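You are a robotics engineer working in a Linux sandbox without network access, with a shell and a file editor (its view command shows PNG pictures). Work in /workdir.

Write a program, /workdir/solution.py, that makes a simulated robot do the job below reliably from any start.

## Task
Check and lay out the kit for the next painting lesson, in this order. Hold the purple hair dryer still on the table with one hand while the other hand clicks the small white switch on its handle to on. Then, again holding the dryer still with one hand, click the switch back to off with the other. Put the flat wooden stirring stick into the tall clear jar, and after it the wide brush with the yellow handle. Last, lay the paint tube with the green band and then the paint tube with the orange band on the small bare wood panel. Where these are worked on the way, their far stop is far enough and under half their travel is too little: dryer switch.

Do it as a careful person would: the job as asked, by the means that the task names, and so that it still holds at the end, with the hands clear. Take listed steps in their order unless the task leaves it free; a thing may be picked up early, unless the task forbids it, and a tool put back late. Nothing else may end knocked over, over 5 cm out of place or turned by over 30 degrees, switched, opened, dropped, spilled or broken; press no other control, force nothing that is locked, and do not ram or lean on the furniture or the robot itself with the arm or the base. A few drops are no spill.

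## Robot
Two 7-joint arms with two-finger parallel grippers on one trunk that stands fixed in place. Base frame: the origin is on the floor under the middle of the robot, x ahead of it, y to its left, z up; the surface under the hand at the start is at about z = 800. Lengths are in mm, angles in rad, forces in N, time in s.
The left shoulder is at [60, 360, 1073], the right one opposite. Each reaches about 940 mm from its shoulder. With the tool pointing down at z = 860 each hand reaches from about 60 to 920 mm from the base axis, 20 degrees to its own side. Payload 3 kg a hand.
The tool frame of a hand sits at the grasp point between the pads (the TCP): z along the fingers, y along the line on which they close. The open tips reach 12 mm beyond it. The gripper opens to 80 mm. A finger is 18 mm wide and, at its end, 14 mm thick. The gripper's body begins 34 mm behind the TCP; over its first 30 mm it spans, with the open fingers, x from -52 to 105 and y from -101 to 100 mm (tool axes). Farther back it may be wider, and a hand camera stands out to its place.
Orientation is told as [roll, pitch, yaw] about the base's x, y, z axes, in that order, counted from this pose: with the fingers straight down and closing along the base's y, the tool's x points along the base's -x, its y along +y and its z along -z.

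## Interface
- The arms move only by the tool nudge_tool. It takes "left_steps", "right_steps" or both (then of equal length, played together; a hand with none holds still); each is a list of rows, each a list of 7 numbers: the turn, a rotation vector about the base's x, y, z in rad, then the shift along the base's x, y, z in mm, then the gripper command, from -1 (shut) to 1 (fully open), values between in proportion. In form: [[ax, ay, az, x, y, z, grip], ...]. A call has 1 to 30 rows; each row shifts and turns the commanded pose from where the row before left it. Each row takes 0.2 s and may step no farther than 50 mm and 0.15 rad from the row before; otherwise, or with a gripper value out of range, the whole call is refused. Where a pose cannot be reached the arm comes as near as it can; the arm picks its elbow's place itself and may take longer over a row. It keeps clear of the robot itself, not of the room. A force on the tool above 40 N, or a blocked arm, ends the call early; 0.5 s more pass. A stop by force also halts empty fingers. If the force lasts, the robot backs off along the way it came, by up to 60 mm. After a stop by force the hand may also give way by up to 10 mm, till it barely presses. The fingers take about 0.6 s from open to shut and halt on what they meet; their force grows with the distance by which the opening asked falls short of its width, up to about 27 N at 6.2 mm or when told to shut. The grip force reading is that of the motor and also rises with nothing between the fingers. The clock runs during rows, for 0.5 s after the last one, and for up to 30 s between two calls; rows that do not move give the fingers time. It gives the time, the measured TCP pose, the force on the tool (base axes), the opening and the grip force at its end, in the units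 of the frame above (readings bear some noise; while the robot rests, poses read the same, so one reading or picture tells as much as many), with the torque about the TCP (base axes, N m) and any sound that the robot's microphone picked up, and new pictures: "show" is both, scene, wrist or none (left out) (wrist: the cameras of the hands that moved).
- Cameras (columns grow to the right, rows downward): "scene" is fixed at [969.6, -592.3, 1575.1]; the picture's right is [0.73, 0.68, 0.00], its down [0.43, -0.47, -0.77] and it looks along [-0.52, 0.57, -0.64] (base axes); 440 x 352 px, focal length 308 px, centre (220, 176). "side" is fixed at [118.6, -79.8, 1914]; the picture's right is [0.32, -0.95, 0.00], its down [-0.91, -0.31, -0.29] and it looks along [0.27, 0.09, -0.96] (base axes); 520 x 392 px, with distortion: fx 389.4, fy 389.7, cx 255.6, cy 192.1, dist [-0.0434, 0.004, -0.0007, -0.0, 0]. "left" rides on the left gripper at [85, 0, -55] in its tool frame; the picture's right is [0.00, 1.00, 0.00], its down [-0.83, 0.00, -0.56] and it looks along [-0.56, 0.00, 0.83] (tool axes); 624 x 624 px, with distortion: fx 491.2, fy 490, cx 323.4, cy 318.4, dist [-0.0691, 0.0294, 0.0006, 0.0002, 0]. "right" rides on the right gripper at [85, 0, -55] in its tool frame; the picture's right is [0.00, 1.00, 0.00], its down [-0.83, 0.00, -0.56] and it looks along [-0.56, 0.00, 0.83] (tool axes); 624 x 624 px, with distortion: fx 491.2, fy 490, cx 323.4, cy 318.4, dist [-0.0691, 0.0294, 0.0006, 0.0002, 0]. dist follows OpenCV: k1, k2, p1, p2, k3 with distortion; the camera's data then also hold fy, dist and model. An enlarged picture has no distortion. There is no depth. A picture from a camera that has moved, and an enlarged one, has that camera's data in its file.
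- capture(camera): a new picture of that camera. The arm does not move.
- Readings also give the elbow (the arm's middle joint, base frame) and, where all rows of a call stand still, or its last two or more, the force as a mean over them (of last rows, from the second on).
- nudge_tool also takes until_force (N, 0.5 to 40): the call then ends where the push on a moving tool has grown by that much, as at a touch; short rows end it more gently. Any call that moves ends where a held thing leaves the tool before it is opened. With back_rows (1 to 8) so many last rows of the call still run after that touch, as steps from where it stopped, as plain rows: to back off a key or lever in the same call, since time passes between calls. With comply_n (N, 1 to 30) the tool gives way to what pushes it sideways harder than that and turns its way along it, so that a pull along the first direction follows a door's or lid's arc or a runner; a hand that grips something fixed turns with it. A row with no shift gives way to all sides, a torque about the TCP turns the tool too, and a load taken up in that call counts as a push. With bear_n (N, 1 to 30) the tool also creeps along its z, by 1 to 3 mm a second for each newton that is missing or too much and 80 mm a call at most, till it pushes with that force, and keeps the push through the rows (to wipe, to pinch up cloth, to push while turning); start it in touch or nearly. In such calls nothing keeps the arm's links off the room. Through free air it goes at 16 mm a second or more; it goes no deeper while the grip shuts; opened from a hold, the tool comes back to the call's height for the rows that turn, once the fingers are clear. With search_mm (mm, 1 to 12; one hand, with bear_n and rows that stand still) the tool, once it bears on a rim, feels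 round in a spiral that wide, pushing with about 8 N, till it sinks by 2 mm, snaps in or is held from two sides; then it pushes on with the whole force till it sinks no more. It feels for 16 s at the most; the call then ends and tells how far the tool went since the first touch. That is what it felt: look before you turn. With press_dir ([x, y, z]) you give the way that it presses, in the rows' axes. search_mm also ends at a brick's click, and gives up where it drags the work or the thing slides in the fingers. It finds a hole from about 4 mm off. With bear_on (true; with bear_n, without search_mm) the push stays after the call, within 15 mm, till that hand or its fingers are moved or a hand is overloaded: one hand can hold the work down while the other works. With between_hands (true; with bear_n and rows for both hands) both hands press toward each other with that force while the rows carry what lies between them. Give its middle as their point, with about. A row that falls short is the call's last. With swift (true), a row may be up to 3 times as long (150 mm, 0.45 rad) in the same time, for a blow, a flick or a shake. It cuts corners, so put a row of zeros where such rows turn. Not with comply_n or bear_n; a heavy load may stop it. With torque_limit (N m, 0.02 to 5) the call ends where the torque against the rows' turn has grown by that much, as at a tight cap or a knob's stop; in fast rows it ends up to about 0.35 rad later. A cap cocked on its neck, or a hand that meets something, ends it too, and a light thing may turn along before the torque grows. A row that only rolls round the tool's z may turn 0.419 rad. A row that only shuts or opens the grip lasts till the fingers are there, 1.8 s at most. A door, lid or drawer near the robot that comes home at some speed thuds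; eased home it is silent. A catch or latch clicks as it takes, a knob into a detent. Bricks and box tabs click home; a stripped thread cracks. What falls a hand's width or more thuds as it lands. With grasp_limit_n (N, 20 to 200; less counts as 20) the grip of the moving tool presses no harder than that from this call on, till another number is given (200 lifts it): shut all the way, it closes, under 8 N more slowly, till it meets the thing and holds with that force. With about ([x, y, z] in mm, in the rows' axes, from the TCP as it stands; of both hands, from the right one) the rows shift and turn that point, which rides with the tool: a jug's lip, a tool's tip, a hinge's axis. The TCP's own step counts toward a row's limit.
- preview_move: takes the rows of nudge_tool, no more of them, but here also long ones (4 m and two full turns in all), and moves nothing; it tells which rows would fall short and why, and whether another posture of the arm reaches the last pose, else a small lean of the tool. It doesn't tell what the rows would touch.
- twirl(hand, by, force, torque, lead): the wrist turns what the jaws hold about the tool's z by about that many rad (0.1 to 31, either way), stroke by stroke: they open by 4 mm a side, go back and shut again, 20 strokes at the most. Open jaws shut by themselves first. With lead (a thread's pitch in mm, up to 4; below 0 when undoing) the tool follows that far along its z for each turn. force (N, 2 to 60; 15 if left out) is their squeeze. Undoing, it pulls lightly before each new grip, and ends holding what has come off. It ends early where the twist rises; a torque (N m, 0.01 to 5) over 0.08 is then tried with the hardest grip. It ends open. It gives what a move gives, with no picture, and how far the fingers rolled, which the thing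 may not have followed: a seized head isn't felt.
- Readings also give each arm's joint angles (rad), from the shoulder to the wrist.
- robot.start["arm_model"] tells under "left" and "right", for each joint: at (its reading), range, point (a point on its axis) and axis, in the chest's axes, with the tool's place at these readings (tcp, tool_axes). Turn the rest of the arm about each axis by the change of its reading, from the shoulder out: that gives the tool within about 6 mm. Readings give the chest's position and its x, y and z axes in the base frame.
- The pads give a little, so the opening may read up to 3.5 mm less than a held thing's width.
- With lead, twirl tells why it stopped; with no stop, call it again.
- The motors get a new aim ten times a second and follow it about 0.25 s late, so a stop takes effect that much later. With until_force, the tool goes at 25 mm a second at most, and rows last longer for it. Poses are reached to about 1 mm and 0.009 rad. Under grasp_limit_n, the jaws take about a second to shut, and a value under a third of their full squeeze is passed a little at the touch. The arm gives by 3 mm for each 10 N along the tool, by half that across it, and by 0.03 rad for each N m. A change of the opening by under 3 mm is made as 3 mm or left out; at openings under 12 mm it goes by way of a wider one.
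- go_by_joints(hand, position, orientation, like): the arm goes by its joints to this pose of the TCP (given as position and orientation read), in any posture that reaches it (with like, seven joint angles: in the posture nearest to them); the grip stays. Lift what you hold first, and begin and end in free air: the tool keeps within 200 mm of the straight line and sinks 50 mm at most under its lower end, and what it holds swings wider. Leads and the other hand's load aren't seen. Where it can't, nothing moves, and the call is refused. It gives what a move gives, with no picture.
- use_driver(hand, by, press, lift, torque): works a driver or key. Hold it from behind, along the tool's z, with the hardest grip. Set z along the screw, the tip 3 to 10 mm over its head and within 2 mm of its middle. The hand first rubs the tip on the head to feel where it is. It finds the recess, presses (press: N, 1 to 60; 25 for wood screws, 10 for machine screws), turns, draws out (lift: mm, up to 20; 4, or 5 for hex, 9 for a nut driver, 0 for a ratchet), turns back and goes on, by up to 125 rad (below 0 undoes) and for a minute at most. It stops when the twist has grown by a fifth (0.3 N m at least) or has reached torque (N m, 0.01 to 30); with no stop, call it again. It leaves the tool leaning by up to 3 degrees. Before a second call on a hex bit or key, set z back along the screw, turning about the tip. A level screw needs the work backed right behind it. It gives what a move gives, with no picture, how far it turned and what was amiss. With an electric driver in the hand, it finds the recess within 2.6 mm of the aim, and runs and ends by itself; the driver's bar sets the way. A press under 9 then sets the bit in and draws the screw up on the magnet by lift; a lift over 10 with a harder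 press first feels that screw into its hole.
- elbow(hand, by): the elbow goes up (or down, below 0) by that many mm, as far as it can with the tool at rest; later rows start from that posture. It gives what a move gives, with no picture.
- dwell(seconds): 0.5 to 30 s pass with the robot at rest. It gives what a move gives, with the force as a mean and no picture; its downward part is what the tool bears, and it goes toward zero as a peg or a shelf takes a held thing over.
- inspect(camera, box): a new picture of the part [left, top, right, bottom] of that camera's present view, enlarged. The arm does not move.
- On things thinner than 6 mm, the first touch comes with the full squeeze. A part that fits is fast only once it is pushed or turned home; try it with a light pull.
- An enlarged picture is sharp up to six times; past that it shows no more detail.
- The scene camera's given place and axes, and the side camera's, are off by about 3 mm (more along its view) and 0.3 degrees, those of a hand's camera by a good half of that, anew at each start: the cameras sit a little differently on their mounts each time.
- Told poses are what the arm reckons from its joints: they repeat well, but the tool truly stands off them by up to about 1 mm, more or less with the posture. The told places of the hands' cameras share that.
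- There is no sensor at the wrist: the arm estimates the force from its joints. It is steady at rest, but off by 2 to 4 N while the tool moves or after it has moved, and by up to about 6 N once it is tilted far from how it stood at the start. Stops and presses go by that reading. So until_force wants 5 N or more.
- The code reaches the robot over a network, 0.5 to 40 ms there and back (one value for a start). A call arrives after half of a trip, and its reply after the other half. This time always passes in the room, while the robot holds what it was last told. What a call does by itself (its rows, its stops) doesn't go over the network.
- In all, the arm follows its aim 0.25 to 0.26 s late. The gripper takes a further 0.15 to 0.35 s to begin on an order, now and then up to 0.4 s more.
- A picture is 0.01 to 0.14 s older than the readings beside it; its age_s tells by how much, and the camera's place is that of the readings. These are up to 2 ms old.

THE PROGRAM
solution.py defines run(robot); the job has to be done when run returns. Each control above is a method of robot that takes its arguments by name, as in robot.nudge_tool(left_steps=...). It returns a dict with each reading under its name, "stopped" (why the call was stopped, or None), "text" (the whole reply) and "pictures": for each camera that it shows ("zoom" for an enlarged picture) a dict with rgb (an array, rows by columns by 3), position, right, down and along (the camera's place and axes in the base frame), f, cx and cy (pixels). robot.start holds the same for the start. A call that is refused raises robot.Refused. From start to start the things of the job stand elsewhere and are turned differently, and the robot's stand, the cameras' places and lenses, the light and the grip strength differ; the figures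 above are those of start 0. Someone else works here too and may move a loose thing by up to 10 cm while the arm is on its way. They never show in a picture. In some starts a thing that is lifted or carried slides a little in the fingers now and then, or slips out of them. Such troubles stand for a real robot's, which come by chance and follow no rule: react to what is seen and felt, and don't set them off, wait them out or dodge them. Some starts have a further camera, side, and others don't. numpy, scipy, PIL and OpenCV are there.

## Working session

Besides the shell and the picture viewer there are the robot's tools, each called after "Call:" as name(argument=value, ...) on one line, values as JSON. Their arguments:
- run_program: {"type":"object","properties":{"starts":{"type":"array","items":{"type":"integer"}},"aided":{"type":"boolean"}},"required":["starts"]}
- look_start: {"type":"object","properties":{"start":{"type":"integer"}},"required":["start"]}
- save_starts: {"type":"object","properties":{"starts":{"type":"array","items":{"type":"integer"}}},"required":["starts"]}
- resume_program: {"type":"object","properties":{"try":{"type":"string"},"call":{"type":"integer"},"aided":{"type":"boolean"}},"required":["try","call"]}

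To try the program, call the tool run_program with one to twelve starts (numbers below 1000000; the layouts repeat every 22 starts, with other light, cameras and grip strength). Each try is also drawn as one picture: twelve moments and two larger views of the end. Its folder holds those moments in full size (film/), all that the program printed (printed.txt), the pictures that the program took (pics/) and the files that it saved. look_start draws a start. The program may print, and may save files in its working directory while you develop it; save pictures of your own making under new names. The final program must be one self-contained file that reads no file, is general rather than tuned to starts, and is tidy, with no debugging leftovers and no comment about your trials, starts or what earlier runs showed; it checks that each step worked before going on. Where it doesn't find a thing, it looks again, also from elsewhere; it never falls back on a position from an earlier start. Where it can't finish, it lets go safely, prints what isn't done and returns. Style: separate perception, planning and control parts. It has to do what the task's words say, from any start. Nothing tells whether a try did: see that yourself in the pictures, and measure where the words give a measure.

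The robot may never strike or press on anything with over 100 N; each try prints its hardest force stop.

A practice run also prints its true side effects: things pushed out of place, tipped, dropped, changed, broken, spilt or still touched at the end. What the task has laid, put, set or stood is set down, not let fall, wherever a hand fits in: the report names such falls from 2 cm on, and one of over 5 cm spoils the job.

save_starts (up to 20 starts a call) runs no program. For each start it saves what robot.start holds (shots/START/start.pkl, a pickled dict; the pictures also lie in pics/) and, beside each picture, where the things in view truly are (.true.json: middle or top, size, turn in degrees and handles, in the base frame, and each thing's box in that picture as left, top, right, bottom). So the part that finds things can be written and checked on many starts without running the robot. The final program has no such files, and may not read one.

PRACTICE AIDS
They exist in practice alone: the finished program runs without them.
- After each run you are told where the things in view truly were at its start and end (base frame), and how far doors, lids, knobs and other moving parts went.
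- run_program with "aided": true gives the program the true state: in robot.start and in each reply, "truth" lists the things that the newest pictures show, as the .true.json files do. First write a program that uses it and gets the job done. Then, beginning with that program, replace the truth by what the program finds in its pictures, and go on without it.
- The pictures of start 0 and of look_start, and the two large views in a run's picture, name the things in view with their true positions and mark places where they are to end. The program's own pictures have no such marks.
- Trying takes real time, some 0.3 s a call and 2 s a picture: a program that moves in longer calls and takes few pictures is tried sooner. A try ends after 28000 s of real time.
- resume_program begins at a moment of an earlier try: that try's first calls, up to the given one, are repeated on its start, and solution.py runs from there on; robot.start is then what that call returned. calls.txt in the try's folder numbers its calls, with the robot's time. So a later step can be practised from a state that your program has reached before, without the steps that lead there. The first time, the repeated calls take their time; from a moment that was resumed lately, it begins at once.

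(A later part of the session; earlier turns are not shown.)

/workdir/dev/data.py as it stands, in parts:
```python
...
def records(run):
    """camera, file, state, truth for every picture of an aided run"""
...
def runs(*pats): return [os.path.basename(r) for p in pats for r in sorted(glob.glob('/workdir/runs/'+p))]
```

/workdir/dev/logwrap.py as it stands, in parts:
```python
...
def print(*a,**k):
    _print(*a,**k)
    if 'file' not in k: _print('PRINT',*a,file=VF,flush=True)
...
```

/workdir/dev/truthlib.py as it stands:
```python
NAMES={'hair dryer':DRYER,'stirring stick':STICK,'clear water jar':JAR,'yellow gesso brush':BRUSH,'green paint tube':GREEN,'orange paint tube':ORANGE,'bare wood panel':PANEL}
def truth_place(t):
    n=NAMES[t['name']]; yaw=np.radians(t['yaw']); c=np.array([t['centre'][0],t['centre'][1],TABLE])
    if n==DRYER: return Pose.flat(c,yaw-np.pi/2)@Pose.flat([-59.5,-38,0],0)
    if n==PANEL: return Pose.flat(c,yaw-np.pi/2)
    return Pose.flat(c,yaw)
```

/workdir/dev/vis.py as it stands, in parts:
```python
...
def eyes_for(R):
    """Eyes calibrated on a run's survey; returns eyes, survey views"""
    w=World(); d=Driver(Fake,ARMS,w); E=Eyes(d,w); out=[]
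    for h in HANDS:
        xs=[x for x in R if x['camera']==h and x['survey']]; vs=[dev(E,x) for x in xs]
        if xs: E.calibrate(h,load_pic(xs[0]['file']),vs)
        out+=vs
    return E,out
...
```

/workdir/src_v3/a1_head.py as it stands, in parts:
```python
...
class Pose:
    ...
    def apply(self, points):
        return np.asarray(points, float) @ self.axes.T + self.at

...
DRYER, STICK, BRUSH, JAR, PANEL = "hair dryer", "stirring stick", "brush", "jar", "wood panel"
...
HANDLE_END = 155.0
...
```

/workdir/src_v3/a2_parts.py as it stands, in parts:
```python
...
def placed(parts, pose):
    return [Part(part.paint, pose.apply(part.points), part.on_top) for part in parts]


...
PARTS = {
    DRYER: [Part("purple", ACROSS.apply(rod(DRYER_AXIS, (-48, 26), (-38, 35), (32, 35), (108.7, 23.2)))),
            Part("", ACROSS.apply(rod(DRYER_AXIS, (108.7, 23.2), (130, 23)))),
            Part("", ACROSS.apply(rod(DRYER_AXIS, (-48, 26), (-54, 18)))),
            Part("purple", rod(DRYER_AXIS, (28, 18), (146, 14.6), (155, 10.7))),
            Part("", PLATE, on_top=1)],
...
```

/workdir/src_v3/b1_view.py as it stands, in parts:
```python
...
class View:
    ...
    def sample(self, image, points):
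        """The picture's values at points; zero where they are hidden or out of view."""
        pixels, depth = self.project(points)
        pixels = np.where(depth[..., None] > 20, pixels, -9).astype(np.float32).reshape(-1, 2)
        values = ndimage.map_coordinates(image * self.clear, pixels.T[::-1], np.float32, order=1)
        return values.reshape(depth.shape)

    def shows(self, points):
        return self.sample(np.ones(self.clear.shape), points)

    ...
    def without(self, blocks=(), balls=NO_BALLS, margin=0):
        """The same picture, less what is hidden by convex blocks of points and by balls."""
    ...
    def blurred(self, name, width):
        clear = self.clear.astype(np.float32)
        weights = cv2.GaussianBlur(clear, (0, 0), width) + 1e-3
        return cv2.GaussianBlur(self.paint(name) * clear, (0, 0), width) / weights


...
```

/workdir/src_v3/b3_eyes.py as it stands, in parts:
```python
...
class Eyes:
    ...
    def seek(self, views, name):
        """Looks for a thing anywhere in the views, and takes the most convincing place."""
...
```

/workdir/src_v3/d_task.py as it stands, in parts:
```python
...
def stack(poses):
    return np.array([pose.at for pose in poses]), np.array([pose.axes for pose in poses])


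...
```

View /workdir/tmp/m1.png

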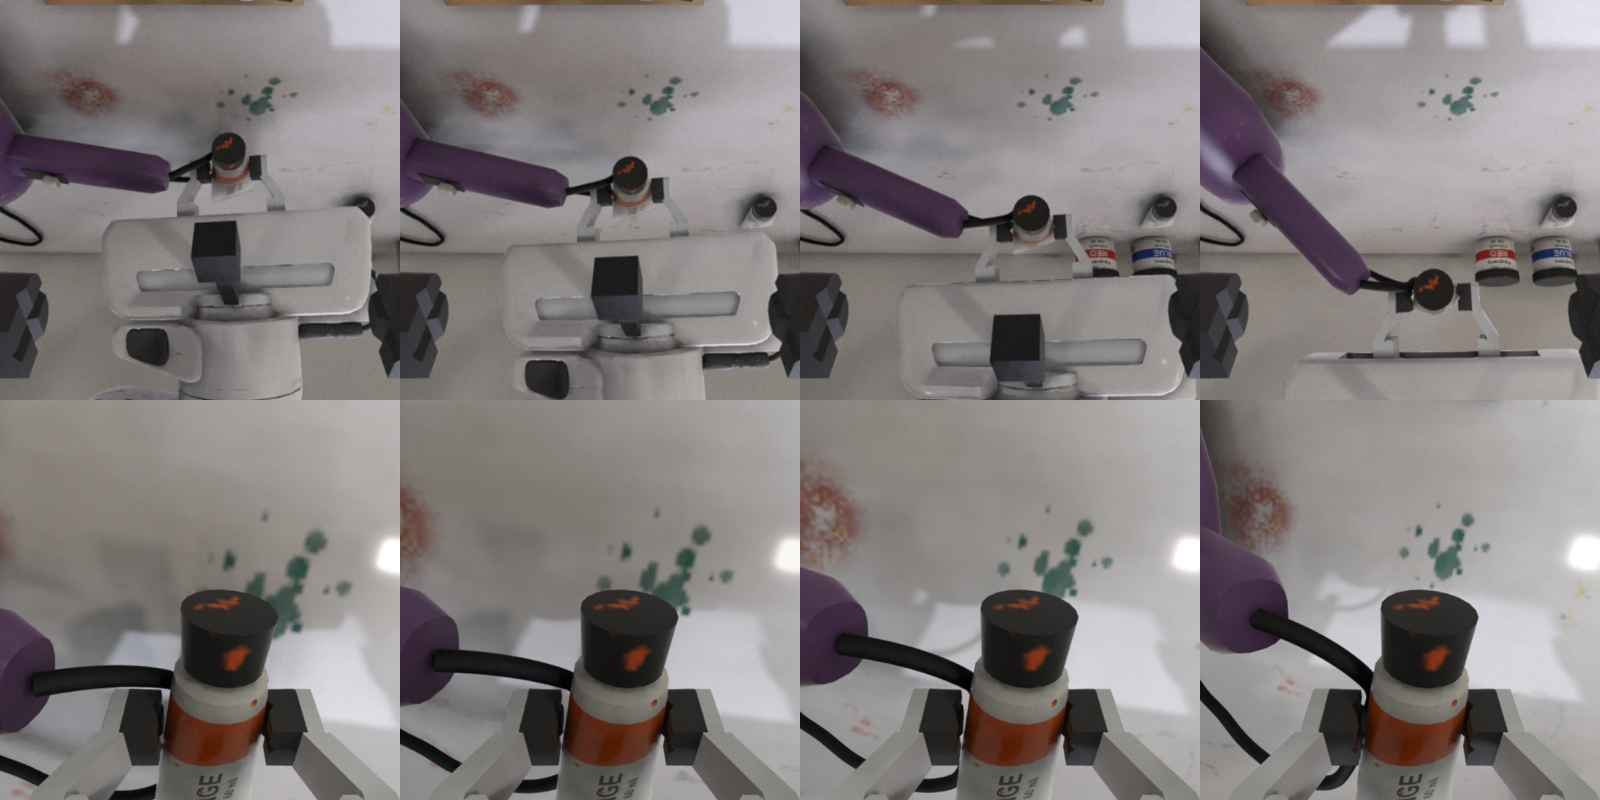

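```bash
cd /workdir && cat > tmp/t1.py <<'E'
exec(open('/workdir/dev/vis.py').read())
ims=[]
for run in runs('009_start[01]','010_start[2346]','011*','012*'):
    R=[x for x in records(run) if x['survey']]; E,V=eyes_for(R)
    E.seek(V[::-1],DRYER); D=E.world.places[DRYER]; end=D.apply([HANDLE_END,0,0])
    x,y,h=np.meshgrid(np.arange(-140,141,2.),np.arange(-140,141,2.),np.arange(1,42,2.),indexing='ij')
    P=end+np.stack([x,y,h],-1); acc=np.zeros(x.shape); cnt=np.zeros(x.shape)
    for v in V:
        v=v.without([p.points for p in placed(PARTS[DRYER],D)],margin=2)
        s=v.shows(P); acc+=v.sample(v.blurred('dark',1.5),P); cnt+=s
    sc=np.where(cnt>1.9,acc/np.maximum(cnt,1),0); best=sc.max(2); hb=(sc**8*h).sum(2)/((sc**8).sum(2)+1e-9); d=np.hypot(x,y)[...,0]
    fwd=(np.stack([x,y],-1)[...,0,:]@D.axes[:2,0])>0
    out=[]
    for a in range(10,130,12):
        k=(d>=a)&(d<a+12)&(best>0.62)&fwd; out.append('%3.0f'%np.median(hb[k]) if k.sum()>2 else '  -')
    print(run[4:].ljust(11),int(run.split('start')[1])%22,*out)
print(' '*14,*['%3d'%(a+6) for a in range(10,130,12)])
E
python tmp/t1.py
```

```text
start0      0  36  19  29  18   9  19   8   1   -   -
start1      1  35  17   6   4   5  36  14  12   9   -
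start2      2  26  14   6   5   8  25  10   8   2   -
start3      3  34  20  10   8  15  18  10  20  11   4
start4      4  33  18   9   8   8  14   8   1   -   -
start6      6  33  18   9   8  28  15   5  39  35  21
start1032   20   -   -   -   -   -   -   -   -   -   -
start2033   9  33  14   4   3   3  28   6   1   -   -
start3026   12   -  16  15  25  13   4   2   -   -   -
start4019   15  34  20  10   7   8  15  13   5   3   -
start5      5  32  16   7   6   7  10   7   1   -   -
start7      7  34  19   9   8   7   8   8   2   -   -
start11008  8  33  18   7   4   4  11   7   1   -   -
start13210  10  24  15   4   2   2   2   6  38  20  17
start15411  11  34  18  11  22  11  11  10   4  33  17
start17614  14  22   8   6   9  10   9   -   -   -   -
start19815  15  34  20  11   7   8  17  13   6   4   -
start22016  16  35  28  13  10   5  13  14   4   -   -
                16  28  40  52  64  76  88 100 112 124
```

```bash
cd /workdir; ls; ls src dev runs; wc -l src/*.py; cat dev/build.sh
```

```text
dev
pics
runs
shots
solution.py
src
src_v1
src_v2
src_v3
start0
tmp
dev:
base.py
build.sh
common.py
data.py
edit.py
exp1.py
job1.py
kin0.py
logwrap.py
m.png
mont.py
o1.txt
o2.txt
replay.py
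scene0.png
scene1.png
shape.py
side0.png
side1.png
t_close.py
t_cord0.py
t_dbg.py
t_find.py
t_find2.py
t_hand0.py
t_injar.py
t_jar.py
t_jar0.py
t_knob.py
t_knob0.py
t_knob2.py
t_model.py
t_plan.py
t_survey.py
tab.py
truthlib.py
vis.py

runs:
003_start0
004_start0
004_start1
004_start10
004_start11
004_start2
004_start3
004_start4
004_start5
004_start6
004_start7
004_start8
004_start9
005_start10
006_start0
007_start12
007_start13
007_start14
007_start17
007_start18
007_start20
008_start0
009_start0
009_start1
009_start2
010_start2
010_start3
010_start4
010_start5
010_start6
010_start7
011_start1032
011_start2033
011_start3026
011_start4019
011_start5
011_start7
012_start11008
012_start13210
012_start15411
012_start17614
012_start19815
012_start22016
013_start22016
014_start22016

src:
a1_head.py
a2_parts.py
b0_world.py
b1_view.py
b2_find.py
b3_eyes.py
c_plan.py
d_task.py
e_ctrl.py
f_job.py
  158 src/a1_head.py
   81 src/a2_parts.py
   46 src/b0_world.py
  217 src/b1_view.py
  188 src/b2_find.py
  125 src/b3_eyes.py
  197 src/c_plan.py
  410 src/d_task.py
  261 src/e_ctrl.py
  287 src/f_job.py
 1970 total
#!/bin/bash
cd /workdir
if [ "$1" = final ]; then cat src/[a-f]*.py > solution.py; else cat src/[a-f]*.py dev/truthlib.py dev/logwrap.py > solution.py; fi
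python -c "import ast;ast.parse(open('solution.py').read())" && wc -l solution.py
```

```bash
cd /workdir; cat src/a1_head.py src/a2_parts.py src/b0_world.py
```

```text
"""Check the hair dryer and lay out the painting kit with a two-armed robot.

Lengths are in mm, angles in rad, places in the robot's base frame.
The parts are: geometry, the things' shapes, perception, planning, control, and the job itself.
"""
import contextlib
import copy
import itertools
from dataclasses import dataclass, replace

import cv2
import numpy as np
from scipy import ndimage, optimize
from scipy.spatial.transform import Rotation

HANDS = ("left", "right")
TABLE = 800.0
UP = np.array([0.0, 0.0, 1.0])


class Trouble(Exception):
    """A step could not be carried out."""


class Refusal(Trouble):
    """The robot refused a call, and nothing moved."""


class OutOfReach(Trouble):
    """No arm has a way to the place."""


class Lost(Trouble):
    """A thing was not found anywhere on the table."""


# ======================================================================================
# Geometry
# ======================================================================================

TOOL_DOWN = np.diag([-1.0, 1.0, -1.0])
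NO_BALLS = np.zeros((0, 4))


def unit(vector):
    return np.asarray(vector, float) / np.linalg.norm(vector)


def heading(angle):
    return np.array([np.cos(angle), np.sin(angle), 0.0])


def turn(axis, angle):
    return Rotation.from_rotvec(unit(axis) * angle).as_matrix()


def other(hand):
    return HANDS[1 - HANDS.index(hand)]


@dataclass(frozen=True)
class Pose:
    """A frame: its origin, and its axes as the columns of a matrix."""
    at: np.ndarray
    axes: np.ndarray

    @staticmethod
    def flat(at, angle):
        return Pose(np.array(at, float), turn(UP, angle))

    @property
    def yaw(self):
        return float(np.arctan2(self.axes[1, 0], self.axes[0, 0]))

    def __matmul__(self, inner):
        return Pose(self.at + self.axes @ inner.at, self.axes @ inner.axes)

    def inverse(self):
        return Pose(-self.axes.T @ self.at, self.axes.T)

    def shifted(self, by):
        return Pose(self.at + by, self.axes)

    def apply(self, points):
        return np.asarray(points, float) @ self.axes.T + self.at

    def carry(self, balls):
        """Moves balls (rows of x, y, z, radius) from this frame into the outer one."""
        return np.column_stack([self.apply(balls[:, :3]), balls[:, 3]])

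    def angle_to(self, goal):
        return float(Rotation.from_matrix(goal.axes @ self.axes.T).magnitude())


def differs(pose, planned, shift, angle):
    return np.linalg.norm((pose.at - planned.at)[:2]) > shift or pose.angle_to(planned) > angle


def tool_axes(pitch, side=1, roll=0.0):
    """Axes of a tool that reaches down and closes along y.

    Its fingers lean by pitch toward +x and by roll about x; its camera is on the given side of x.
    """
    z = np.array([np.sin(pitch), 0.0, -np.cos(pitch)])
    x = side * np.array([np.cos(pitch), 0.0, np.sin(pitch)])
    return turn([1, 0, 0], roll) @ np.column_stack([x, np.cross(z, x), z])


def chain(start, end, count):
    """A row of balls, given the first and the last as x, y, z, radius."""
    return np.linspace(np.array(start, float), np.array(end, float), count)


def ring(radius, height, count):
    angles = np.linspace(0, 2 * np.pi, count, endpoint=False)
    return np.column_stack([radius * np.cos(angles), radius * np.sin(angles), np.full(count, float(height))])


# ======================================================================================
# The things' shapes. Each has its own frame, with the origin on the table and z up.
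# ======================================================================================

DRYER, STICK, BRUSH, JAR, PANEL = "hair dryer", "stirring stick", "brush", "jar", "wood panel"
GREEN, ORANGE = TUBES = "green paint tube", "orange paint tube"

# Dryer: the origin is under the crossing of the two axes; x runs along the handle, y to the nozzle.
DRYER_AXIS = 35.0
BARREL_PROFILE = ([-52, -42, 34, 112, 130], [25, 35, 35, 24.7, 23])
HANDLE_END = 155.0
KNOB_OFF, KNOB_TRAVEL, KNOB_TOP, KNOB_WIDTH = 69.0, 13.0, 58.6, 11.5
# Stick, brush (x toward the bristles), tube (x toward the cap), panel: origin under the middle.
LENGTH = {STICK: 150.0, BRUSH: 200.0, GREEN: 118.0, ORANGE: 118.0}
AXIS_HEIGHT = {STICK: 1.5, BRUSH: 4.5, GREEN: 11.0, ORANGE: 11.0}
PANEL_SIZE = (152.0, 127.0, 9.0)
JAR_RADIUS, JAR_FOOT, JAR_INSIDE, JAR_HEIGHT, JAR_FLOOR = 48.5, 46.0, 43.0, 170.0, 5.0


def barrel_radius(along):
    return np.interp(along, *BARREL_PROFILE)


JAR_RIM = np.column_stack([ring(JAR_RADIUS - 2, JAR_HEIGHT - 2, 64), np.full(64, 2.5)])
TUBE_BALLS = np.vstack([chain([-52, -15, 2, 7], [0, -6, 9, 11], 5), chain([-52, 15, 2, 7], [0, 6, 9, 11], 5),
                        chain([12, 0, 11, 16], [48, 0, 15, 13], 4)])
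BALLS = {
    DRYER: np.vstack([[[0, y, DRYER_AXIS, barrel_radius(y) + 0.5] for y in range(-26, 115, 14)],
                      [[x, 122, DRYER_AXIS + z, 9] for x, z, _ in ring(15, 0, 8)],
                      chain([45, 0, DRYER_AXIS, 17], [142, 0, DRYER_AXIS, 15], 8)]),
    STICK: np.vstack([chain([-72, y, 0, 4], [72, y, 0, 4], 14) for y in (-5, 5)]),
    BRUSH: np.vstack([chain([-97, 0, 4, 4], [45, 0, 5, 6], 15)]
                     + [chain([60, y / 2, 4, 7], [94, y, 4, 7], 4) for y in (-8, 8)]),
    GREEN: TUBE_BALLS,
    ORANGE: TUBE_BALLS,
    PANEL: np.array([[x, y, 0, 11] for x in np.linspace(-68, 68, 8) for y in (-55, 55)]
                    + [[x, y, 0, 11] for x in (-68, 68) for y in np.linspace(-36, 36, 5)], float),
    JAR: np.vstack([chain([0, 0, 30, JAR_FOOT + 2], [0, 0, 125, JAR_RADIUS + 2], 5),
                    np.column_stack([ring(JAR_RADIUS - 15, JAR_HEIGHT - 13, 16), np.full(16, 18.0)])]),
}


@dataclass(frozen=True)
class Part:
    """A convex piece of a thing, as the cameras see it. A part with no paint only hides others."""
    paint: str
    points: np.ndarray
    on_top: int = 0


def placed(parts, pose):
    return [Part(part.paint, pose.apply(part.points), part.on_top) for part in parts]


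def box(low, high):
    return np.array(list(itertools.product(*zip(low, high))), float)


def lathe(*sections):
    """Points round an x axis; each section is x, half width, half thickness and the height of its middle."""
    angles = np.linspace(0, 2 * np.pi, 28, endpoint=False)
    return np.array([[x, wide * np.cos(angle), height + thick * np.sin(angle)]
                     for x, wide, thick, height in sections for angle in angles])


def rod(height, *sections):
    return lathe(*[(x, radius, radius, height) for x, radius in sections])


def tube_parts(paint):
    tail, band, shoulder, neck = (-59, 21.5, 0.8, 2), (14.2, 15.4, 10, 12.4), (31.4, 13.6, 12, 14.7), (37, 13.8, 13.8, 15.4)
    return [Part("pale", lathe(tail, band)), Part(paint, lathe(band, shoulder)), Part("", lathe(shoulder, neck)),
            Part("dark", lathe((40.3, 11.7, 11.7, 15.9), (58.6, 11.8, 11.8, 18.3)))]


ACROSS = Pose.flat([0, 0, 0], np.pi / 2)
PLATE = box([45.3, -7.7, 51.3], [77.5, 7.7, 52.3])
KNOB = np.vstack([box([-5, -4.7, 55.5], [5, 4.7, KNOB_TOP]), box([-3.7, -6, 55.5], [3.7, 6, KNOB_TOP])])
PARTS = {
    DRYER: [Part("purple", ACROSS.apply(rod(DRYER_AXIS, (-48, 26), (-38, 35), (32, 35), (108.7, 23.2)))),
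            Part("", ACROSS.apply(rod(DRYER_AXIS, (108.7, 23.2), (130, 23)))),
            Part("", ACROSS.apply(rod(DRYER_AXIS, (-48, 26), (-54, 18)))),
            Part("purple", rod(DRYER_AXIS, (28, 18), (146, 14.6), (155, 10.7))),
            Part("", PLATE, on_top=1)],
    STICK: [Part("wood", box([-75.2, -8, 0], [75.2, 8, 2.5]))],
    BRUSH: [Part("yellow", rod(5.2, (-98.6, 2.5), (-50, 4.1), (0, 4.8), (36, 4))),
            Part("", lathe((36, 4, 4, 5.2), (74, 13.8, 4, 5))),
            Part("wood", lathe((74, 13.8, 4, 5), (99.4, 14.8, 3, 5)))],
    GREEN: tube_parts("green"),
    ORANGE: tube_parts("orange"),
    PANEL: [Part("wood", box([-75.7, -63.4, 1], [75.7, 63.4, 9.3]))],
}
SIGHT_HEIGHT = {DRYER: 35.0, STICK: 2.0, BRUSH: 4.5, GREEN: 15.0, ORANGE: 15.0, PANEL: 7.0}
# Paints: hue (middle and half width, in degrees), and the ranges of saturation and of brightness against the table.
PAINTS = {"purple": ((-107, 32), (0.16, 2), (0.08, 3)), "wood": ((9, 13), (0.2, 0.75), (0.2, 3)),
          "yellow": ((18, 9), (0.52, 3), (0.2, 3)), "green": ((136, 18), (0.25, 3), (0.08, 3)),
          "orange": ((-12, 14), (0.45, 3), (0.3, 3)), "dark": (None, (-1, 0.55), (-1, 0.44)),
          "pale": (None, (-1, 0.2), (0.45, 9)), "pad": (None, (-1, 3), (-1, 0.58)),
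          "bare": (None, (-1, 0.14), (0.6, 9))}
WEIGHTS = {"dark": 0.7, "yellow": 2.5, "pale": 0.7}
# The part of the table on which the things are sought.
REACH = (np.array([180.0, -560.0]), np.array([980.0, 620.0]))

# The hand: its camera's frame (right, down, along) in the tool frame, and how far the fingertips reach.
CAMERA_PITCH = 0.5975
MOUNT = Pose(np.array([85.0, 0.0, -55.0]), turn([0, 1, 0], -CAMERA_PITCH) @ turn(UP, np.pi / 2))
TIP = 11.5


def pad_parts(opening):
    outline = [(8.5, -5.8), (8.5, 8), (7.5, 10.3), (5, TIP)]
    return [Part("pad", np.array([[flip * x, side * (opening / 2 + y), z] for x, z in outline for flip in (-1, 1)
                                  for y in (0.2, 9.3)])) for side in (-1, 1)]


def finger_blocks(opening):
    """Convex pieces that cover the fingers in their own camera's picture, with a margin."""
    half = opening / 2
    return [np.vstack([box([-9.5, side * (half + inner), low], [9.5, side * (half + inner + 16.5), high])
                       for inner, low, high in pieces])
            for side in (-1, 1) for pieces in (((-0.8, -6.5, 12),), ((6, -8, -4), (13, -36, -20)))]


class World:
    """What is known of the table and of where the things are."""
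    CELL = 3.0

    def __init__(self):
        self.places = {}    # things that lie or stand free: their poses
        self.lately = {}    # where each thing was last known to be
        self.held = {}      # for each hand that carries a thing: its name, and the tool's pose in its frame
        self.in_jar = {}    # things in the jar: balls along them, in the jar's frame
        self.crossed = {}   # things that the dryer's cord lies across: where along them
        x, y = np.meshgrid(*(np.arange(low, high, self.CELL) for low, high in zip(*REACH)), indexing="ij")
        self.grid = np.stack([x, y, np.full_like(x, TABLE + 2)], -1)
        self.bare, self.dark = np.zeros(x.shape), np.zeros(x.shape)

    def on_map(self, chart, points):
        cells = np.moveaxis((points[..., :2] - REACH[0]) / self.CELL, -1, 0)
        return ndimage.map_coordinates(chart, cells, order=1)

    def inside_jar(self):
        return self.places[JAR].carry(np.vstack([NO_BALLS, *self.in_jar.values()]))

    def balls(self, name):
        balls = self.places[name].carry(BALLS[name])
        return np.vstack([balls, self.inside_jar()]) if name == JAR else balls

    def load(self, hand):
        """Balls round what the hand carries, in its tool frame."""
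        if hand not in self.held:
            return NO_BALLS
        name, grip = self.held[hand]
        return grip.inverse().carry(BALLS[name])

    def panel_margin(self, points):
        """How far within the panel's edges each point lies."""
        if PANEL not in self.places:
            return np.full(len(points), -np.inf)
        return (np.array(PANEL_SIZE[:2]) / 2 - np.abs(self.places[PANEL].inverse().apply(points)[:, :2])).min(1)

    def lies_on_panel(self, name):
        """Whether a tube's middle is well within the panel, and neither of its ends far beyond it."""
        if name not in self.places:
            return False
        middle, *ends = self.panel_margin(self.places[name].apply([[0, 0, 0], [-50, 0, 0], [45, 0, 0]]))
        return middle > 12 and min(ends) > -5
```

```bash
cd /workdir; cat src/b1_view.py src/b2_find.py
```

```text
# ======================================================================================
# Perception: pictures, colours, and fitting shapes to them
# ======================================================================================

def step(values, middle, width):
    return 0.5 + 0.5 * np.tanh((values - middle) / width)


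class View:
    """One picture, freed of distortion and colour cast, with the place of its camera."""

    def __init__(self, picture, camera):
        self.at, self.axes = camera.at, camera.axes
        self.focal = np.array([picture["f"], picture.get("fy", picture["f"])])
        self.centre = np.array([picture["cx"], picture["cy"]])
        rgb = np.ascontiguousarray(picture["rgb"], np.uint8)
        if picture.get("dist") is not None:
            lens = np.array([[self.focal[0], 0, self.centre[0]], [0, self.focal[1], self.centre[1]], [0, 0, 1]])
            rgb = cv2.undistort(rgb, lens, np.array(picture["dist"], float))
        self.rgb = cv2.GaussianBlur(rgb.astype(np.float32), (0, 0), 0.6) + 3
        self.clear = np.zeros(rgb.shape[:2], np.uint8)
        self.clear[2:-2, 2:-2] = 1
        self.hue = self.saturation = self.brightness = None
        self.maps = {}

    def project(self, points):
        """The pixels of points, and their depths."""
        local = (np.asarray(points, float) - self.at) @ self.axes
        return local[..., :2] / np.maximum(local[..., 2:], 5.0) * self.focal + self.centre, local[..., 2]

    def on_plane(self, pixels, height):
        """The points at a given height that the pixels show."""
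        flat = (np.asarray(pixels, float) - self.centre) / self.focal
        rays = np.concatenate([flat, np.ones_like(flat[..., :1])], -1) @ self.axes.T
        return self.at + rays * (height - self.at[2]) / np.minimum(rays[..., 2:], -1e-3)

    def sample(self, image, points):
        """The picture's values at points; zero where they are hidden or out of view."""
        pixels, depth = self.project(points)
        pixels = np.where(depth[..., None] > 20, pixels, -9).astype(np.float32).reshape(-1, 2)
        values = ndimage.map_coordinates(image * self.clear, pixels.T[::-1], np.float32, order=1)
        return values.reshape(depth.shape)

    def shows(self, points):
        return self.sample(np.ones(self.clear.shape), points)

    def outline(self, points):
        """The convex outline of points in the picture."""
        pixels = self.project(points)[0]
        return pixels[cv2.convexHull(pixels.astype(np.float32), returnPoints=False)[:, 0]]

    def region(self, points):
        mask = np.zeros(self.clear.shape, np.uint8)
        cv2.fillConvexPoly(mask, np.round(np.clip(self.outline(points), -9000, 9000)).astype(np.int32), 1)
        return mask

    def without(self, blocks=(), balls=NO_BALLS, margin=0):
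        """The same picture, less what is hidden by convex blocks of points and by balls."""
        hidden = np.zeros(self.clear.shape, np.uint8)
        for points in blocks:
            if self.project(points)[1].max() > 20:
                hidden |= self.region(points)
        for pixel, depth, radius in zip(*self.project(balls[:, :3]), balls[:, 3]):
            if depth > radius + 20 and np.abs(pixel).max() < 5000:
                cv2.circle(hidden, tuple(map(int, pixel)), int(self.focal[0] * radius / depth), 1, -1)
        view = copy.copy(self)
        view.clear = self.clear & (1 - cv2.dilate(hidden, np.ones((2 * margin + 1,) * 2)))
        return view

    def table_colour(self):
        """The colour of the bare table in this picture, if enough of it shows."""
        rows, columns = np.nonzero(self.clear[::6, ::6])
        points = self.on_plane(np.column_stack([columns, rows]) * 6, TABLE)
        colours = self.rgb[::6, ::6][rows, columns][((points[:, :2] > REACH[0]) & (points[:, :2] < REACH[1])).all(1)]
        colours = colours[(np.ptp(colours, axis=1) < 0.3 * colours.max(1)) & (colours.max(1) < 250)]
        if len(colours) < 800:
            return None
        colours = colours[colours[:, 1] > 0.6 * np.percentile(colours[:, 1], 85)]
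        return np.median(colours / colours[:, 1:2], 0) * np.median(colours[:, 1])

    def balance(self, white):
        """Works out hue, saturation and brightness against the table's white."""
        red, green, blue = np.moveaxis(np.log(self.rgb / np.float32(white)), 2, 0)
        warm, leafy = red - blue, (2 * green - red - blue) / np.sqrt(3)
        self.hue = np.degrees(np.arctan2(leafy, warm))
        self.saturation = np.hypot(warm, leafy)
        self.brightness = np.exp(np.maximum(np.maximum(red, green), blue))

    def paint(self, name):
        """For each pixel, how well its colour agrees with a paint, from 0 to 1."""
        if name not in self.maps:
            hue, saturation, brightness = PAINTS[name]
            agreement = np.ones_like(self.hue)
            if hue:
                agreement *= step(hue[1] - np.abs((self.hue - hue[0] + 180) % 360 - 180), 0, 2.5)
            for values, (low, high) in ((self.saturation, saturation), (self.brightness, brightness)):
                agreement *= step(values, low, 0.01 + 0.12 * abs(low)) * step(high - values, 0, 0.01 + 0.1 * high)
            self.maps[name] = agreement.astype(np.float32)
        return self.maps[name]

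    def edges(self, width):
        """How the edges run, as complex numbers of twice their normal's angle; any clear edge has length 1."""
        if width not in self.maps:
            grey = cv2.GaussianBlur(np.log(self.rgb.mean(2)), (0, 0), width)
            slope = (cv2.Sobel(grey, -1, 1, 0) + 1j * cv2.Sobel(grey, -1, 0, 1)) / 8
            self.maps[width] = slope ** 2 / (np.abs(slope) ** 2 + (0.016 / width) ** 2)
        return self.maps[width]

    def blurred(self, name, width):
        clear = self.clear.astype(np.float32)
        weights = cv2.GaussianBlur(clear, (0, 0), width) + 1e-3
        return cv2.GaussianBlur(self.paint(name) * clear, (0, 0), width) / weights


def render(view, parts, pixels, softness):
    """How much of each pixel each paint covers, with soft edges."""
    covers = {part.paint: np.zeros(len(pixels)) for part in parts if part.paint}
    for part in sorted(parts, key=lambda part: (part.on_top, -np.linalg.norm(part.points - view.at, axis=1).min())):
        outline = view.outline(part.points)
        edges = np.roll(outline, -1, 0) - outline
        normals = edges[:, ::-1] * [-1, 1] / (np.linalg.norm(edges, axis=1, keepdims=True) + 1e-9)
        cover = step((pixels @ normals.T - (outline * normals).sum(1)).min(1), 0, softness)
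        for paint, so_far in covers.items():
            so_far += cover * ((paint == part.paint) - so_far)
    return covers


def painted_points(parts):
    return np.vstack([part.points for part in parts if part.paint])


def pixels_per_mm(view, parts):
    return view.focal[0] / max(np.linalg.norm(painted_points(parts).mean(0) - view.at), 60.0)


def fit(views, shape, count, blurs=(4.0, 1.6, 0.6), pull=0.01):
    """Adjusts count numbers, each worth about a mm, until the parts of shape(numbers) cover their paints."""
    numbers = np.zeros(count)
    for blur in blurs:
        targets, parts = [], [part for part in shape(numbers) if part.paint]
        for view in views:
            width = max(0.8, blur * pixels_per_mm(view, parts))
            band = np.zeros(view.clear.shape, np.uint8)
            outlines = [np.clip(view.outline(part.points), -9000, 9000).astype(np.int32) for part in parts]
            cv2.polylines(band, outlines, True, 1, int(5 * width + 4))
            rows, columns = np.nonzero(band & view.clear)
            chosen = np.random.default_rng(0).permutation(len(rows))[:1800]
            rows, columns = rows[chosen], columns[chosen]
            seen = {part.paint: view.blurred(part.paint, width)[rows, columns] for part in parts}
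            targets.append((view, np.column_stack([columns, rows]).astype(float), seen, 1.25 * width + 0.3))

        def misfit(trial):
            errors, trial_parts = [pull * trial], shape(trial)
            for each, pixels, paints, softness in targets:
                errors += [cover * (1 - paints[paint]) if paint == "pale" else cover - paints[paint]
                           for paint, cover in render(each, trial_parts, pixels, softness).items()]
            return np.concatenate(errors)

        def slopes(trial):
            here = misfit(trial)
            return np.column_stack([(misfit(trial + 0.05 * row) - here) / 0.05 for row in np.eye(count)])

        numbers = optimize.least_squares(misfit, numbers, slopes, max_nfev=12, ftol=1e-3, x_scale=4 * blur).x
    return numbers


def agreement(view, parts):
    """How well the picture bears out the parts (1 at best), and how much of them is in view.

    A paint has to fill its parts and to be absent round them, except for pale, which the table has too.
    """
    scale = pixels_per_mm(view, parts)
    corners, depths = view.project(painted_points(parts))
    if depths.min() < 10:
        return 0.0, 0.0
    low, high = np.clip(corners.min(0) - 7 * scale, -700, 1300), np.clip(corners.max(0) + 7 * scale, -700, 1300)
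    spacing = max(1, int(np.sqrt(np.prod(high - low) / 14000)))
    columns, rows = np.meshgrid(*(np.arange(int(a), int(b) + 1, spacing) for a, b in zip(low, high)))
    within = (columns >= 0) & (columns < view.clear.shape[1]) & (rows >= 0) & (rows < view.clear.shape[0])
    index = (np.where(within, rows, 0), np.where(within, columns, 0))
    clear = view.clear[index] > 0
    if not clear.any():
        return 0.0, 0.0
    results = []
    for paint, cover in render(view, parts, np.column_stack([columns.ravel(), rows.ravel()]), 0.5).items():
        cover, seen = cover.reshape(rows.shape) > 0.5, view.paint(paint)[index]
        margin = max(0.7 * scale, 1.2) / spacing
        inside, apart = ndimage.distance_transform_edt(cover) > margin, ndimage.distance_transform_edt(~cover)
        around = (apart > 2 * margin) & (apart < 6 * scale / spacing)
        share = min((zone & clear).sum() / max(zone.sum(), 1) for zone in (inside, around))
        score = 0.0
        if share > 0:
            filled = seen[inside & clear].mean()
            score = min(1.0, 3 * filled - 1.5) if paint == "pale" else filled - seen[around & clear].mean()
        results.append((WEIGHTS.get(paint, 1.0), share, score))
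    weights, shares, scores = np.array(results).T
    if not shares.any():
        return 0.0, 0.0
    quality = np.exp(np.average(np.log(np.maximum(scores, 0.02)), weights=weights * shares))
    return float(quality), float(np.average(shares, weights=weights))


def top_map(view, height, spacing):
    """The points, at a height, of a grid over that part of the table which is in view."""
    rows, columns = view.clear.shape
    corners = view.on_plane([[0, 0], [columns, 0], [0, rows], [columns, rows]], height)[:, :2]
    low, high = np.clip(corners.min(0), *REACH), np.clip(corners.max(0), *REACH)
    x, y = np.meshgrid(*(np.arange(a - 40, b + 40, spacing) for a, b in zip(low, high)))
    return np.stack([x, y, np.full_like(x, height)], -1)


def peaks(score, count, apart):
    """The indices of the highest local peaks."""
    found = np.argwhere(score == ndimage.maximum_filter(score, apart, mode="wrap"))
    return [tuple(index) for index in found[np.argsort(-score[tuple(found.T)])[:count]]]


# ======================================================================================
# Perception: the things
# ======================================================================================

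@dataclass(frozen=True)
class Sighting:
    """Where a thing was seen, how well the picture agreed, and how much of the thing it showed."""
    pose: Pose
    quality: float
    share: float

    @property
    def weight(self):
        return self.quality * np.sqrt(self.share)


def mount_error(picture, views, opening):
    """How far a hand's camera sits off its told place, in its own axes, from where its views show the pads."""
    view = View(picture, MOUNT)
    view.maps["pad"] = np.min([each.paint("pad") for each in views], 0)

    def shape(numbers):
        return placed(pad_parts(opening), Pose(-MOUNT.axes @ numbers, np.eye(3)))

    error = fit([view], shape, 3, blurs=(2.5, 1.0, 0.3))
    return error if agreement(view, shape(error))[0] > 0.5 and np.abs(error).max() < 8 else np.zeros(3)


def lying_guesses(view, name, count=4, spacing=2.5):
    """Rough places of a lying thing: where its pattern of paints, seen from above, matches best."""
    parts = [part for part in PARTS[name] if part.paint]
    grid = top_map(view, TABLE + SIGHT_HEIGHT[name], spacing)
    clear = view.shows(grid)
    maps = {part.paint: view.sample(view.paint(part.paint), grid) - (0.8 if part.paint == "pale" else 0.3) * clear
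            for part in parts}
    middle = np.r_[next(part for part in parts if part.paint != "pale").points.mean(0)[:2], 0]
    half = int(np.linalg.norm((painted_points(parts) - middle)[:, :2], axis=1).max() / spacing) + 5
    yaws = np.radians(np.arange(0, 180 if name in (STICK, PANEL) else 360, 6))
    scores = np.zeros((len(yaws), *clear.shape), np.float32)
    for score, yaw in zip(scores, yaws):
        for paint, seen in maps.items():
            shape = np.zeros((2 * half + 1,) * 2, np.uint8)
            for part in parts:
                if part.paint == paint:
                    corners = ((part.points - middle) @ turn(UP, yaw).T)[:, :2] / spacing + half
                    cv2.fillConvexPoly(shape, cv2.convexHull(np.round(corners * 8).astype(np.int32)), 1, shift=3)
            around = cv2.dilate(shape, np.ones((7, 7))) - cv2.dilate(shape, np.ones((3, 3)))
            pattern = np.float32(shape / shape.sum() - (paint != "pale") * around / around.sum())
            score += WEIGHTS.get(paint, 1.0) * cv2.filter2D(seen, -1, pattern, borderType=cv2.BORDER_CONSTANT)
    least = 0.25 * sum(WEIGHTS.get(paint, 1.0) for paint in maps if paint != "pale")
    sectors = scores.reshape(-1, 10, *clear.shape)
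    best, guesses = sectors.max(1), []
    for sector, row, column in peaks(best, count, (3, 13, 13)):
        if best[sector, row, column] > least:
            yaw = yaws[10 * sector + sectors[sector, :, row, column].argmax()]
            guesses.append(Pose.flat([*grid[row, column, :2], TABLE], yaw) @ Pose.flat(-middle, 0))
    return guesses


def lying_at(view, name, guess):
    """Fits a lying thing to the picture, by two shifts and a turn from a guess."""
    def pose(numbers):
        return guess @ Pose.flat([numbers[0], numbers[1], 0], numbers[2] / 60)

    best = pose(fit([view], lambda numbers: placed(PARTS[name], pose(numbers)), 3))
    return Sighting(best, *agreement(view, placed(PARTS[name], best)))


def edge_match(view, points, tangents, width):
    """At each point, how clearly the picture has an edge along the tangent, and whether the point is in view."""
    pixels, depth = view.project(points)
    along = (view.project(points + tangents)[0] - pixels) @ [1, 1j]
    columns, rows = np.moveaxis(np.clip(np.round(pixels), 0, np.array(view.clear.shape[::-1]) - 1).astype(int), -1, 0)
    seen = ((view.clear[rows, columns] > 0) & (depth > 40)).astype(float)
    return -seen * (view.edges(width)[rows, columns] * np.conj(along) / (along + 1e-9)).real, seen


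def jar_scores(view, feet, width):
    """For jars that stand at these points: how well the picture has their rim and outline, and how much shows."""
    circle = ring(1, 0, 40)
    rim, rim_seen = edge_match(view, feet[:, None] + JAR_RADIUS * circle + JAR_HEIGHT * UP, np.cross(UP, circle), width)

    eye = view.at - feet
    radius = JAR_FOOT + (JAR_RADIUS - JAR_FOOT) * eye[:, 2] / JAR_HEIGHT
    graze = np.arccos(radius / np.maximum(np.hypot(eye[:, 0], eye[:, 1]), radius))[:, None]
    angles = np.arctan2(eye[:, 1], eye[:, 0])[:, None] + graze * np.r_[[-1] * 10, [1] * 10, np.linspace(-0.9, 0.9, 20)]
    outward = np.stack([np.cos(angles), np.sin(angles), 0 * angles], -1)
    part = np.r_[np.tile(np.linspace(0.08, 0.85, 10), 2), np.zeros(20)][:, None]
    rise = (JAR_RADIUS - JAR_FOOT) * outward + JAR_HEIGHT * UP
    wall, wall_seen = edge_match(view, feet[:, None] + JAR_FOOT * outward + part * rise,
                                 np.where(part > 0, rise / JAR_HEIGHT, np.cross(UP, outward)), width)

    showing = np.clip(graze[:, 0] - 0.3, 0, 1)
    in_view = rim_seen.sum(1) + showing * wall_seen.sum(1)
    return (rim.sum(1) + showing * wall.sum(1)) / np.maximum(in_view, 1), in_view / (len(circle) + showing * len(part))


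def jar_guesses(view, count=3):
    feet = top_map(view, TABLE + JAR_HEIGHT, 4.0) - JAR_HEIGHT * UP
    quality, share = jar_scores(view, feet.reshape(-1, 3), 2.5)
    scores = (quality * share).reshape(feet.shape[:2])
    return [Pose.flat(feet[index], 0) for index in peaks(scores, count, 9) if scores[index] > 0.15]


def jar_at(view, guess):
    """Fits the jar to the picture, starting from a guess."""
    at = guess.at
    for spacing, width in ((1.5, 2.0), (0.5, 1.2)):
        feet = at + spacing * np.array([[x, y, 0] for x in range(-6, 7) for y in range(-6, 7)])
        quality, share = jar_scores(view, feet, width)
        best = np.argmax(ndimage.gaussian_filter(quality.reshape(13, 13), 1.0, mode="nearest"))
        at = feet[best]
    return Sighting(Pose.flat(at, 0), float(quality[best]), float(share[best]))


def leaning_in_jar(view, name, jar):
    """Balls along the stick or brush, in the jar's frame, if a view from above shows it leaning in there."""
    feet = np.array([[x, y, JAR_FLOOR] for x in range(-36, 37, 6) for y in range(-36, 37, 6) if np.hypot(x, y) < 38])
    rests = ring(JAR_RADIUS - 6, min(LENGTH[name] - 2, JAR_HEIGHT), 72)
    feet, rests = np.repeat(feet, len(rests), 0), np.tile(rests, (len(feet), 1))
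    ways = (rests - feet) / np.linalg.norm(rests - feet, axis=1, keepdims=True)
    paint, spans = ("wood", [(0.04, 0.95)]) if name == STICK else ("yellow", [(0.38, 0.95), (0.05, 0.63)])
    feet, ways = np.tile(feet, (len(spans), 1)), np.tile(ways, (len(spans), 1))
    parts = np.repeat([np.linspace(*span, 12) for span in spans], len(rests), 0)
    lines = jar.apply(feet[:, None] + LENGTH[name] * parts[..., None] * ways[:, None])
    near = view.sample(cv2.dilate(view.paint(paint), np.ones((9, 9))), lines)
    scores = near.reshape(-1, 3, 4).mean(2).min(1) * (ways[:, 2] < 0.996)
    best = np.argmax(scores + 0.3 * view.sample(view.blurred(paint, 3.0), lines).mean(1))
    if scores[best] < 0.55:
        return None
    return chain([*feet[best], 8], [*(feet[best] + LENGTH[name] * ways[best]), 8], 14)


def switch_at(views, dryer):
    """The pose of the knob's top, and how far the knob has slid from off; None if the views don't show it."""
    def frame(numbers):
        return dryer @ Pose.flat([*numbers[:2], numbers[2] if len(views) > 1 else 0], 0)

    def shape(numbers, slid):
        knob = KNOB + [KNOB_OFF - slid - numbers[3], 0, 0]
        return placed([Part("plate", PLATE), Part("knob", knob, on_top=1)], frame(numbers))

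    for view in views:
        plain = 1 - view.paint("purple")
        around = (view.region(dryer.apply(box([44, -8, 52], [79, 8, KNOB_TOP]))) & view.clear & (plain > 0.5)) > 0
        if around.sum() < 100:
            return None
        bright = step(np.log(view.brightness), np.log(np.percentile(view.brightness[around], [30, 90])).mean(), 0.1)
        view.maps["knob"], view.maps["plate"] = plain * bright, plain * (1 - bright)

    results = []
    for start in (0.0, KNOB_TRAVEL):
        found = fit(views, lambda numbers: shape(numbers, start), 4, blurs=(2.0, 0.8, 0.3), pull=0.05)
        results.append((min(agreement(view, shape(found, start))[0] for view in views), start + found[3], found))
    quality, slid, found = max(results, key=lambda result: result[0])
    if quality < 0.55:
        return None
    return frame(found) @ Pose.flat([KNOB_OFF - slid, 0, KNOB_TOP], 0), float(slid)


def cord_across(view, name, pose):
    """Where along a lying thing the black cord lies across it, if it does."""
    along = np.arange(4 - LENGTH[name] / 2, 72 if name == STICK else 33, 1.5)
    tops = np.interp(along, [-59, 14, 37], [6, 24, 30]) if name in TUBES else np.full(len(along), 2 * AXIS_HEIGHT[name] + 3)
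    across = np.linspace(-15, 15, 21)
    lines = np.stack(np.broadcast_arrays(along[:, None, None] + np.linspace(-1.2, 1.2, 13)[:, None] * across, across,
                                         tops[:, None, None]), -1)
    dark = view.sample(view.paint("dark") * step(0.3 - view.saturation, 0, 0.05), pose.apply(lines))
    scores = np.minimum(dark.mean(2), dark[..., 9:12].mean(2)).max(1)
    return float(along[scores > scores.max() - 0.05].mean()) if scores.max() > 0.82 else None


def grip_seen(views, name, tool, grip):
    """The tool's pose in the frame of a held thing, which may have slid or tipped between the pads."""
    def moved(numbers):
        return Pose(grip.at + [numbers[0], 0, numbers[1]], turn([0, 1, 0], numbers[2] / 100) @ grip.axes)

    def shape(numbers):
        return placed(PARTS[name], tool @ moved(numbers).inverse())

    def quality(numbers):
        results = np.array([agreement(view, shape(numbers)) for view in views])
        return np.average(results[:, 0], weights=results[:, 1] + 1e-6)

    found = fit(views, shape, 3, blurs=(8.0, 3.0, 1.0), pull=0.05)
    return moved(found) if quality(found) > max(0.5, quality(np.zeros(3)) + 0.05) else grip
```

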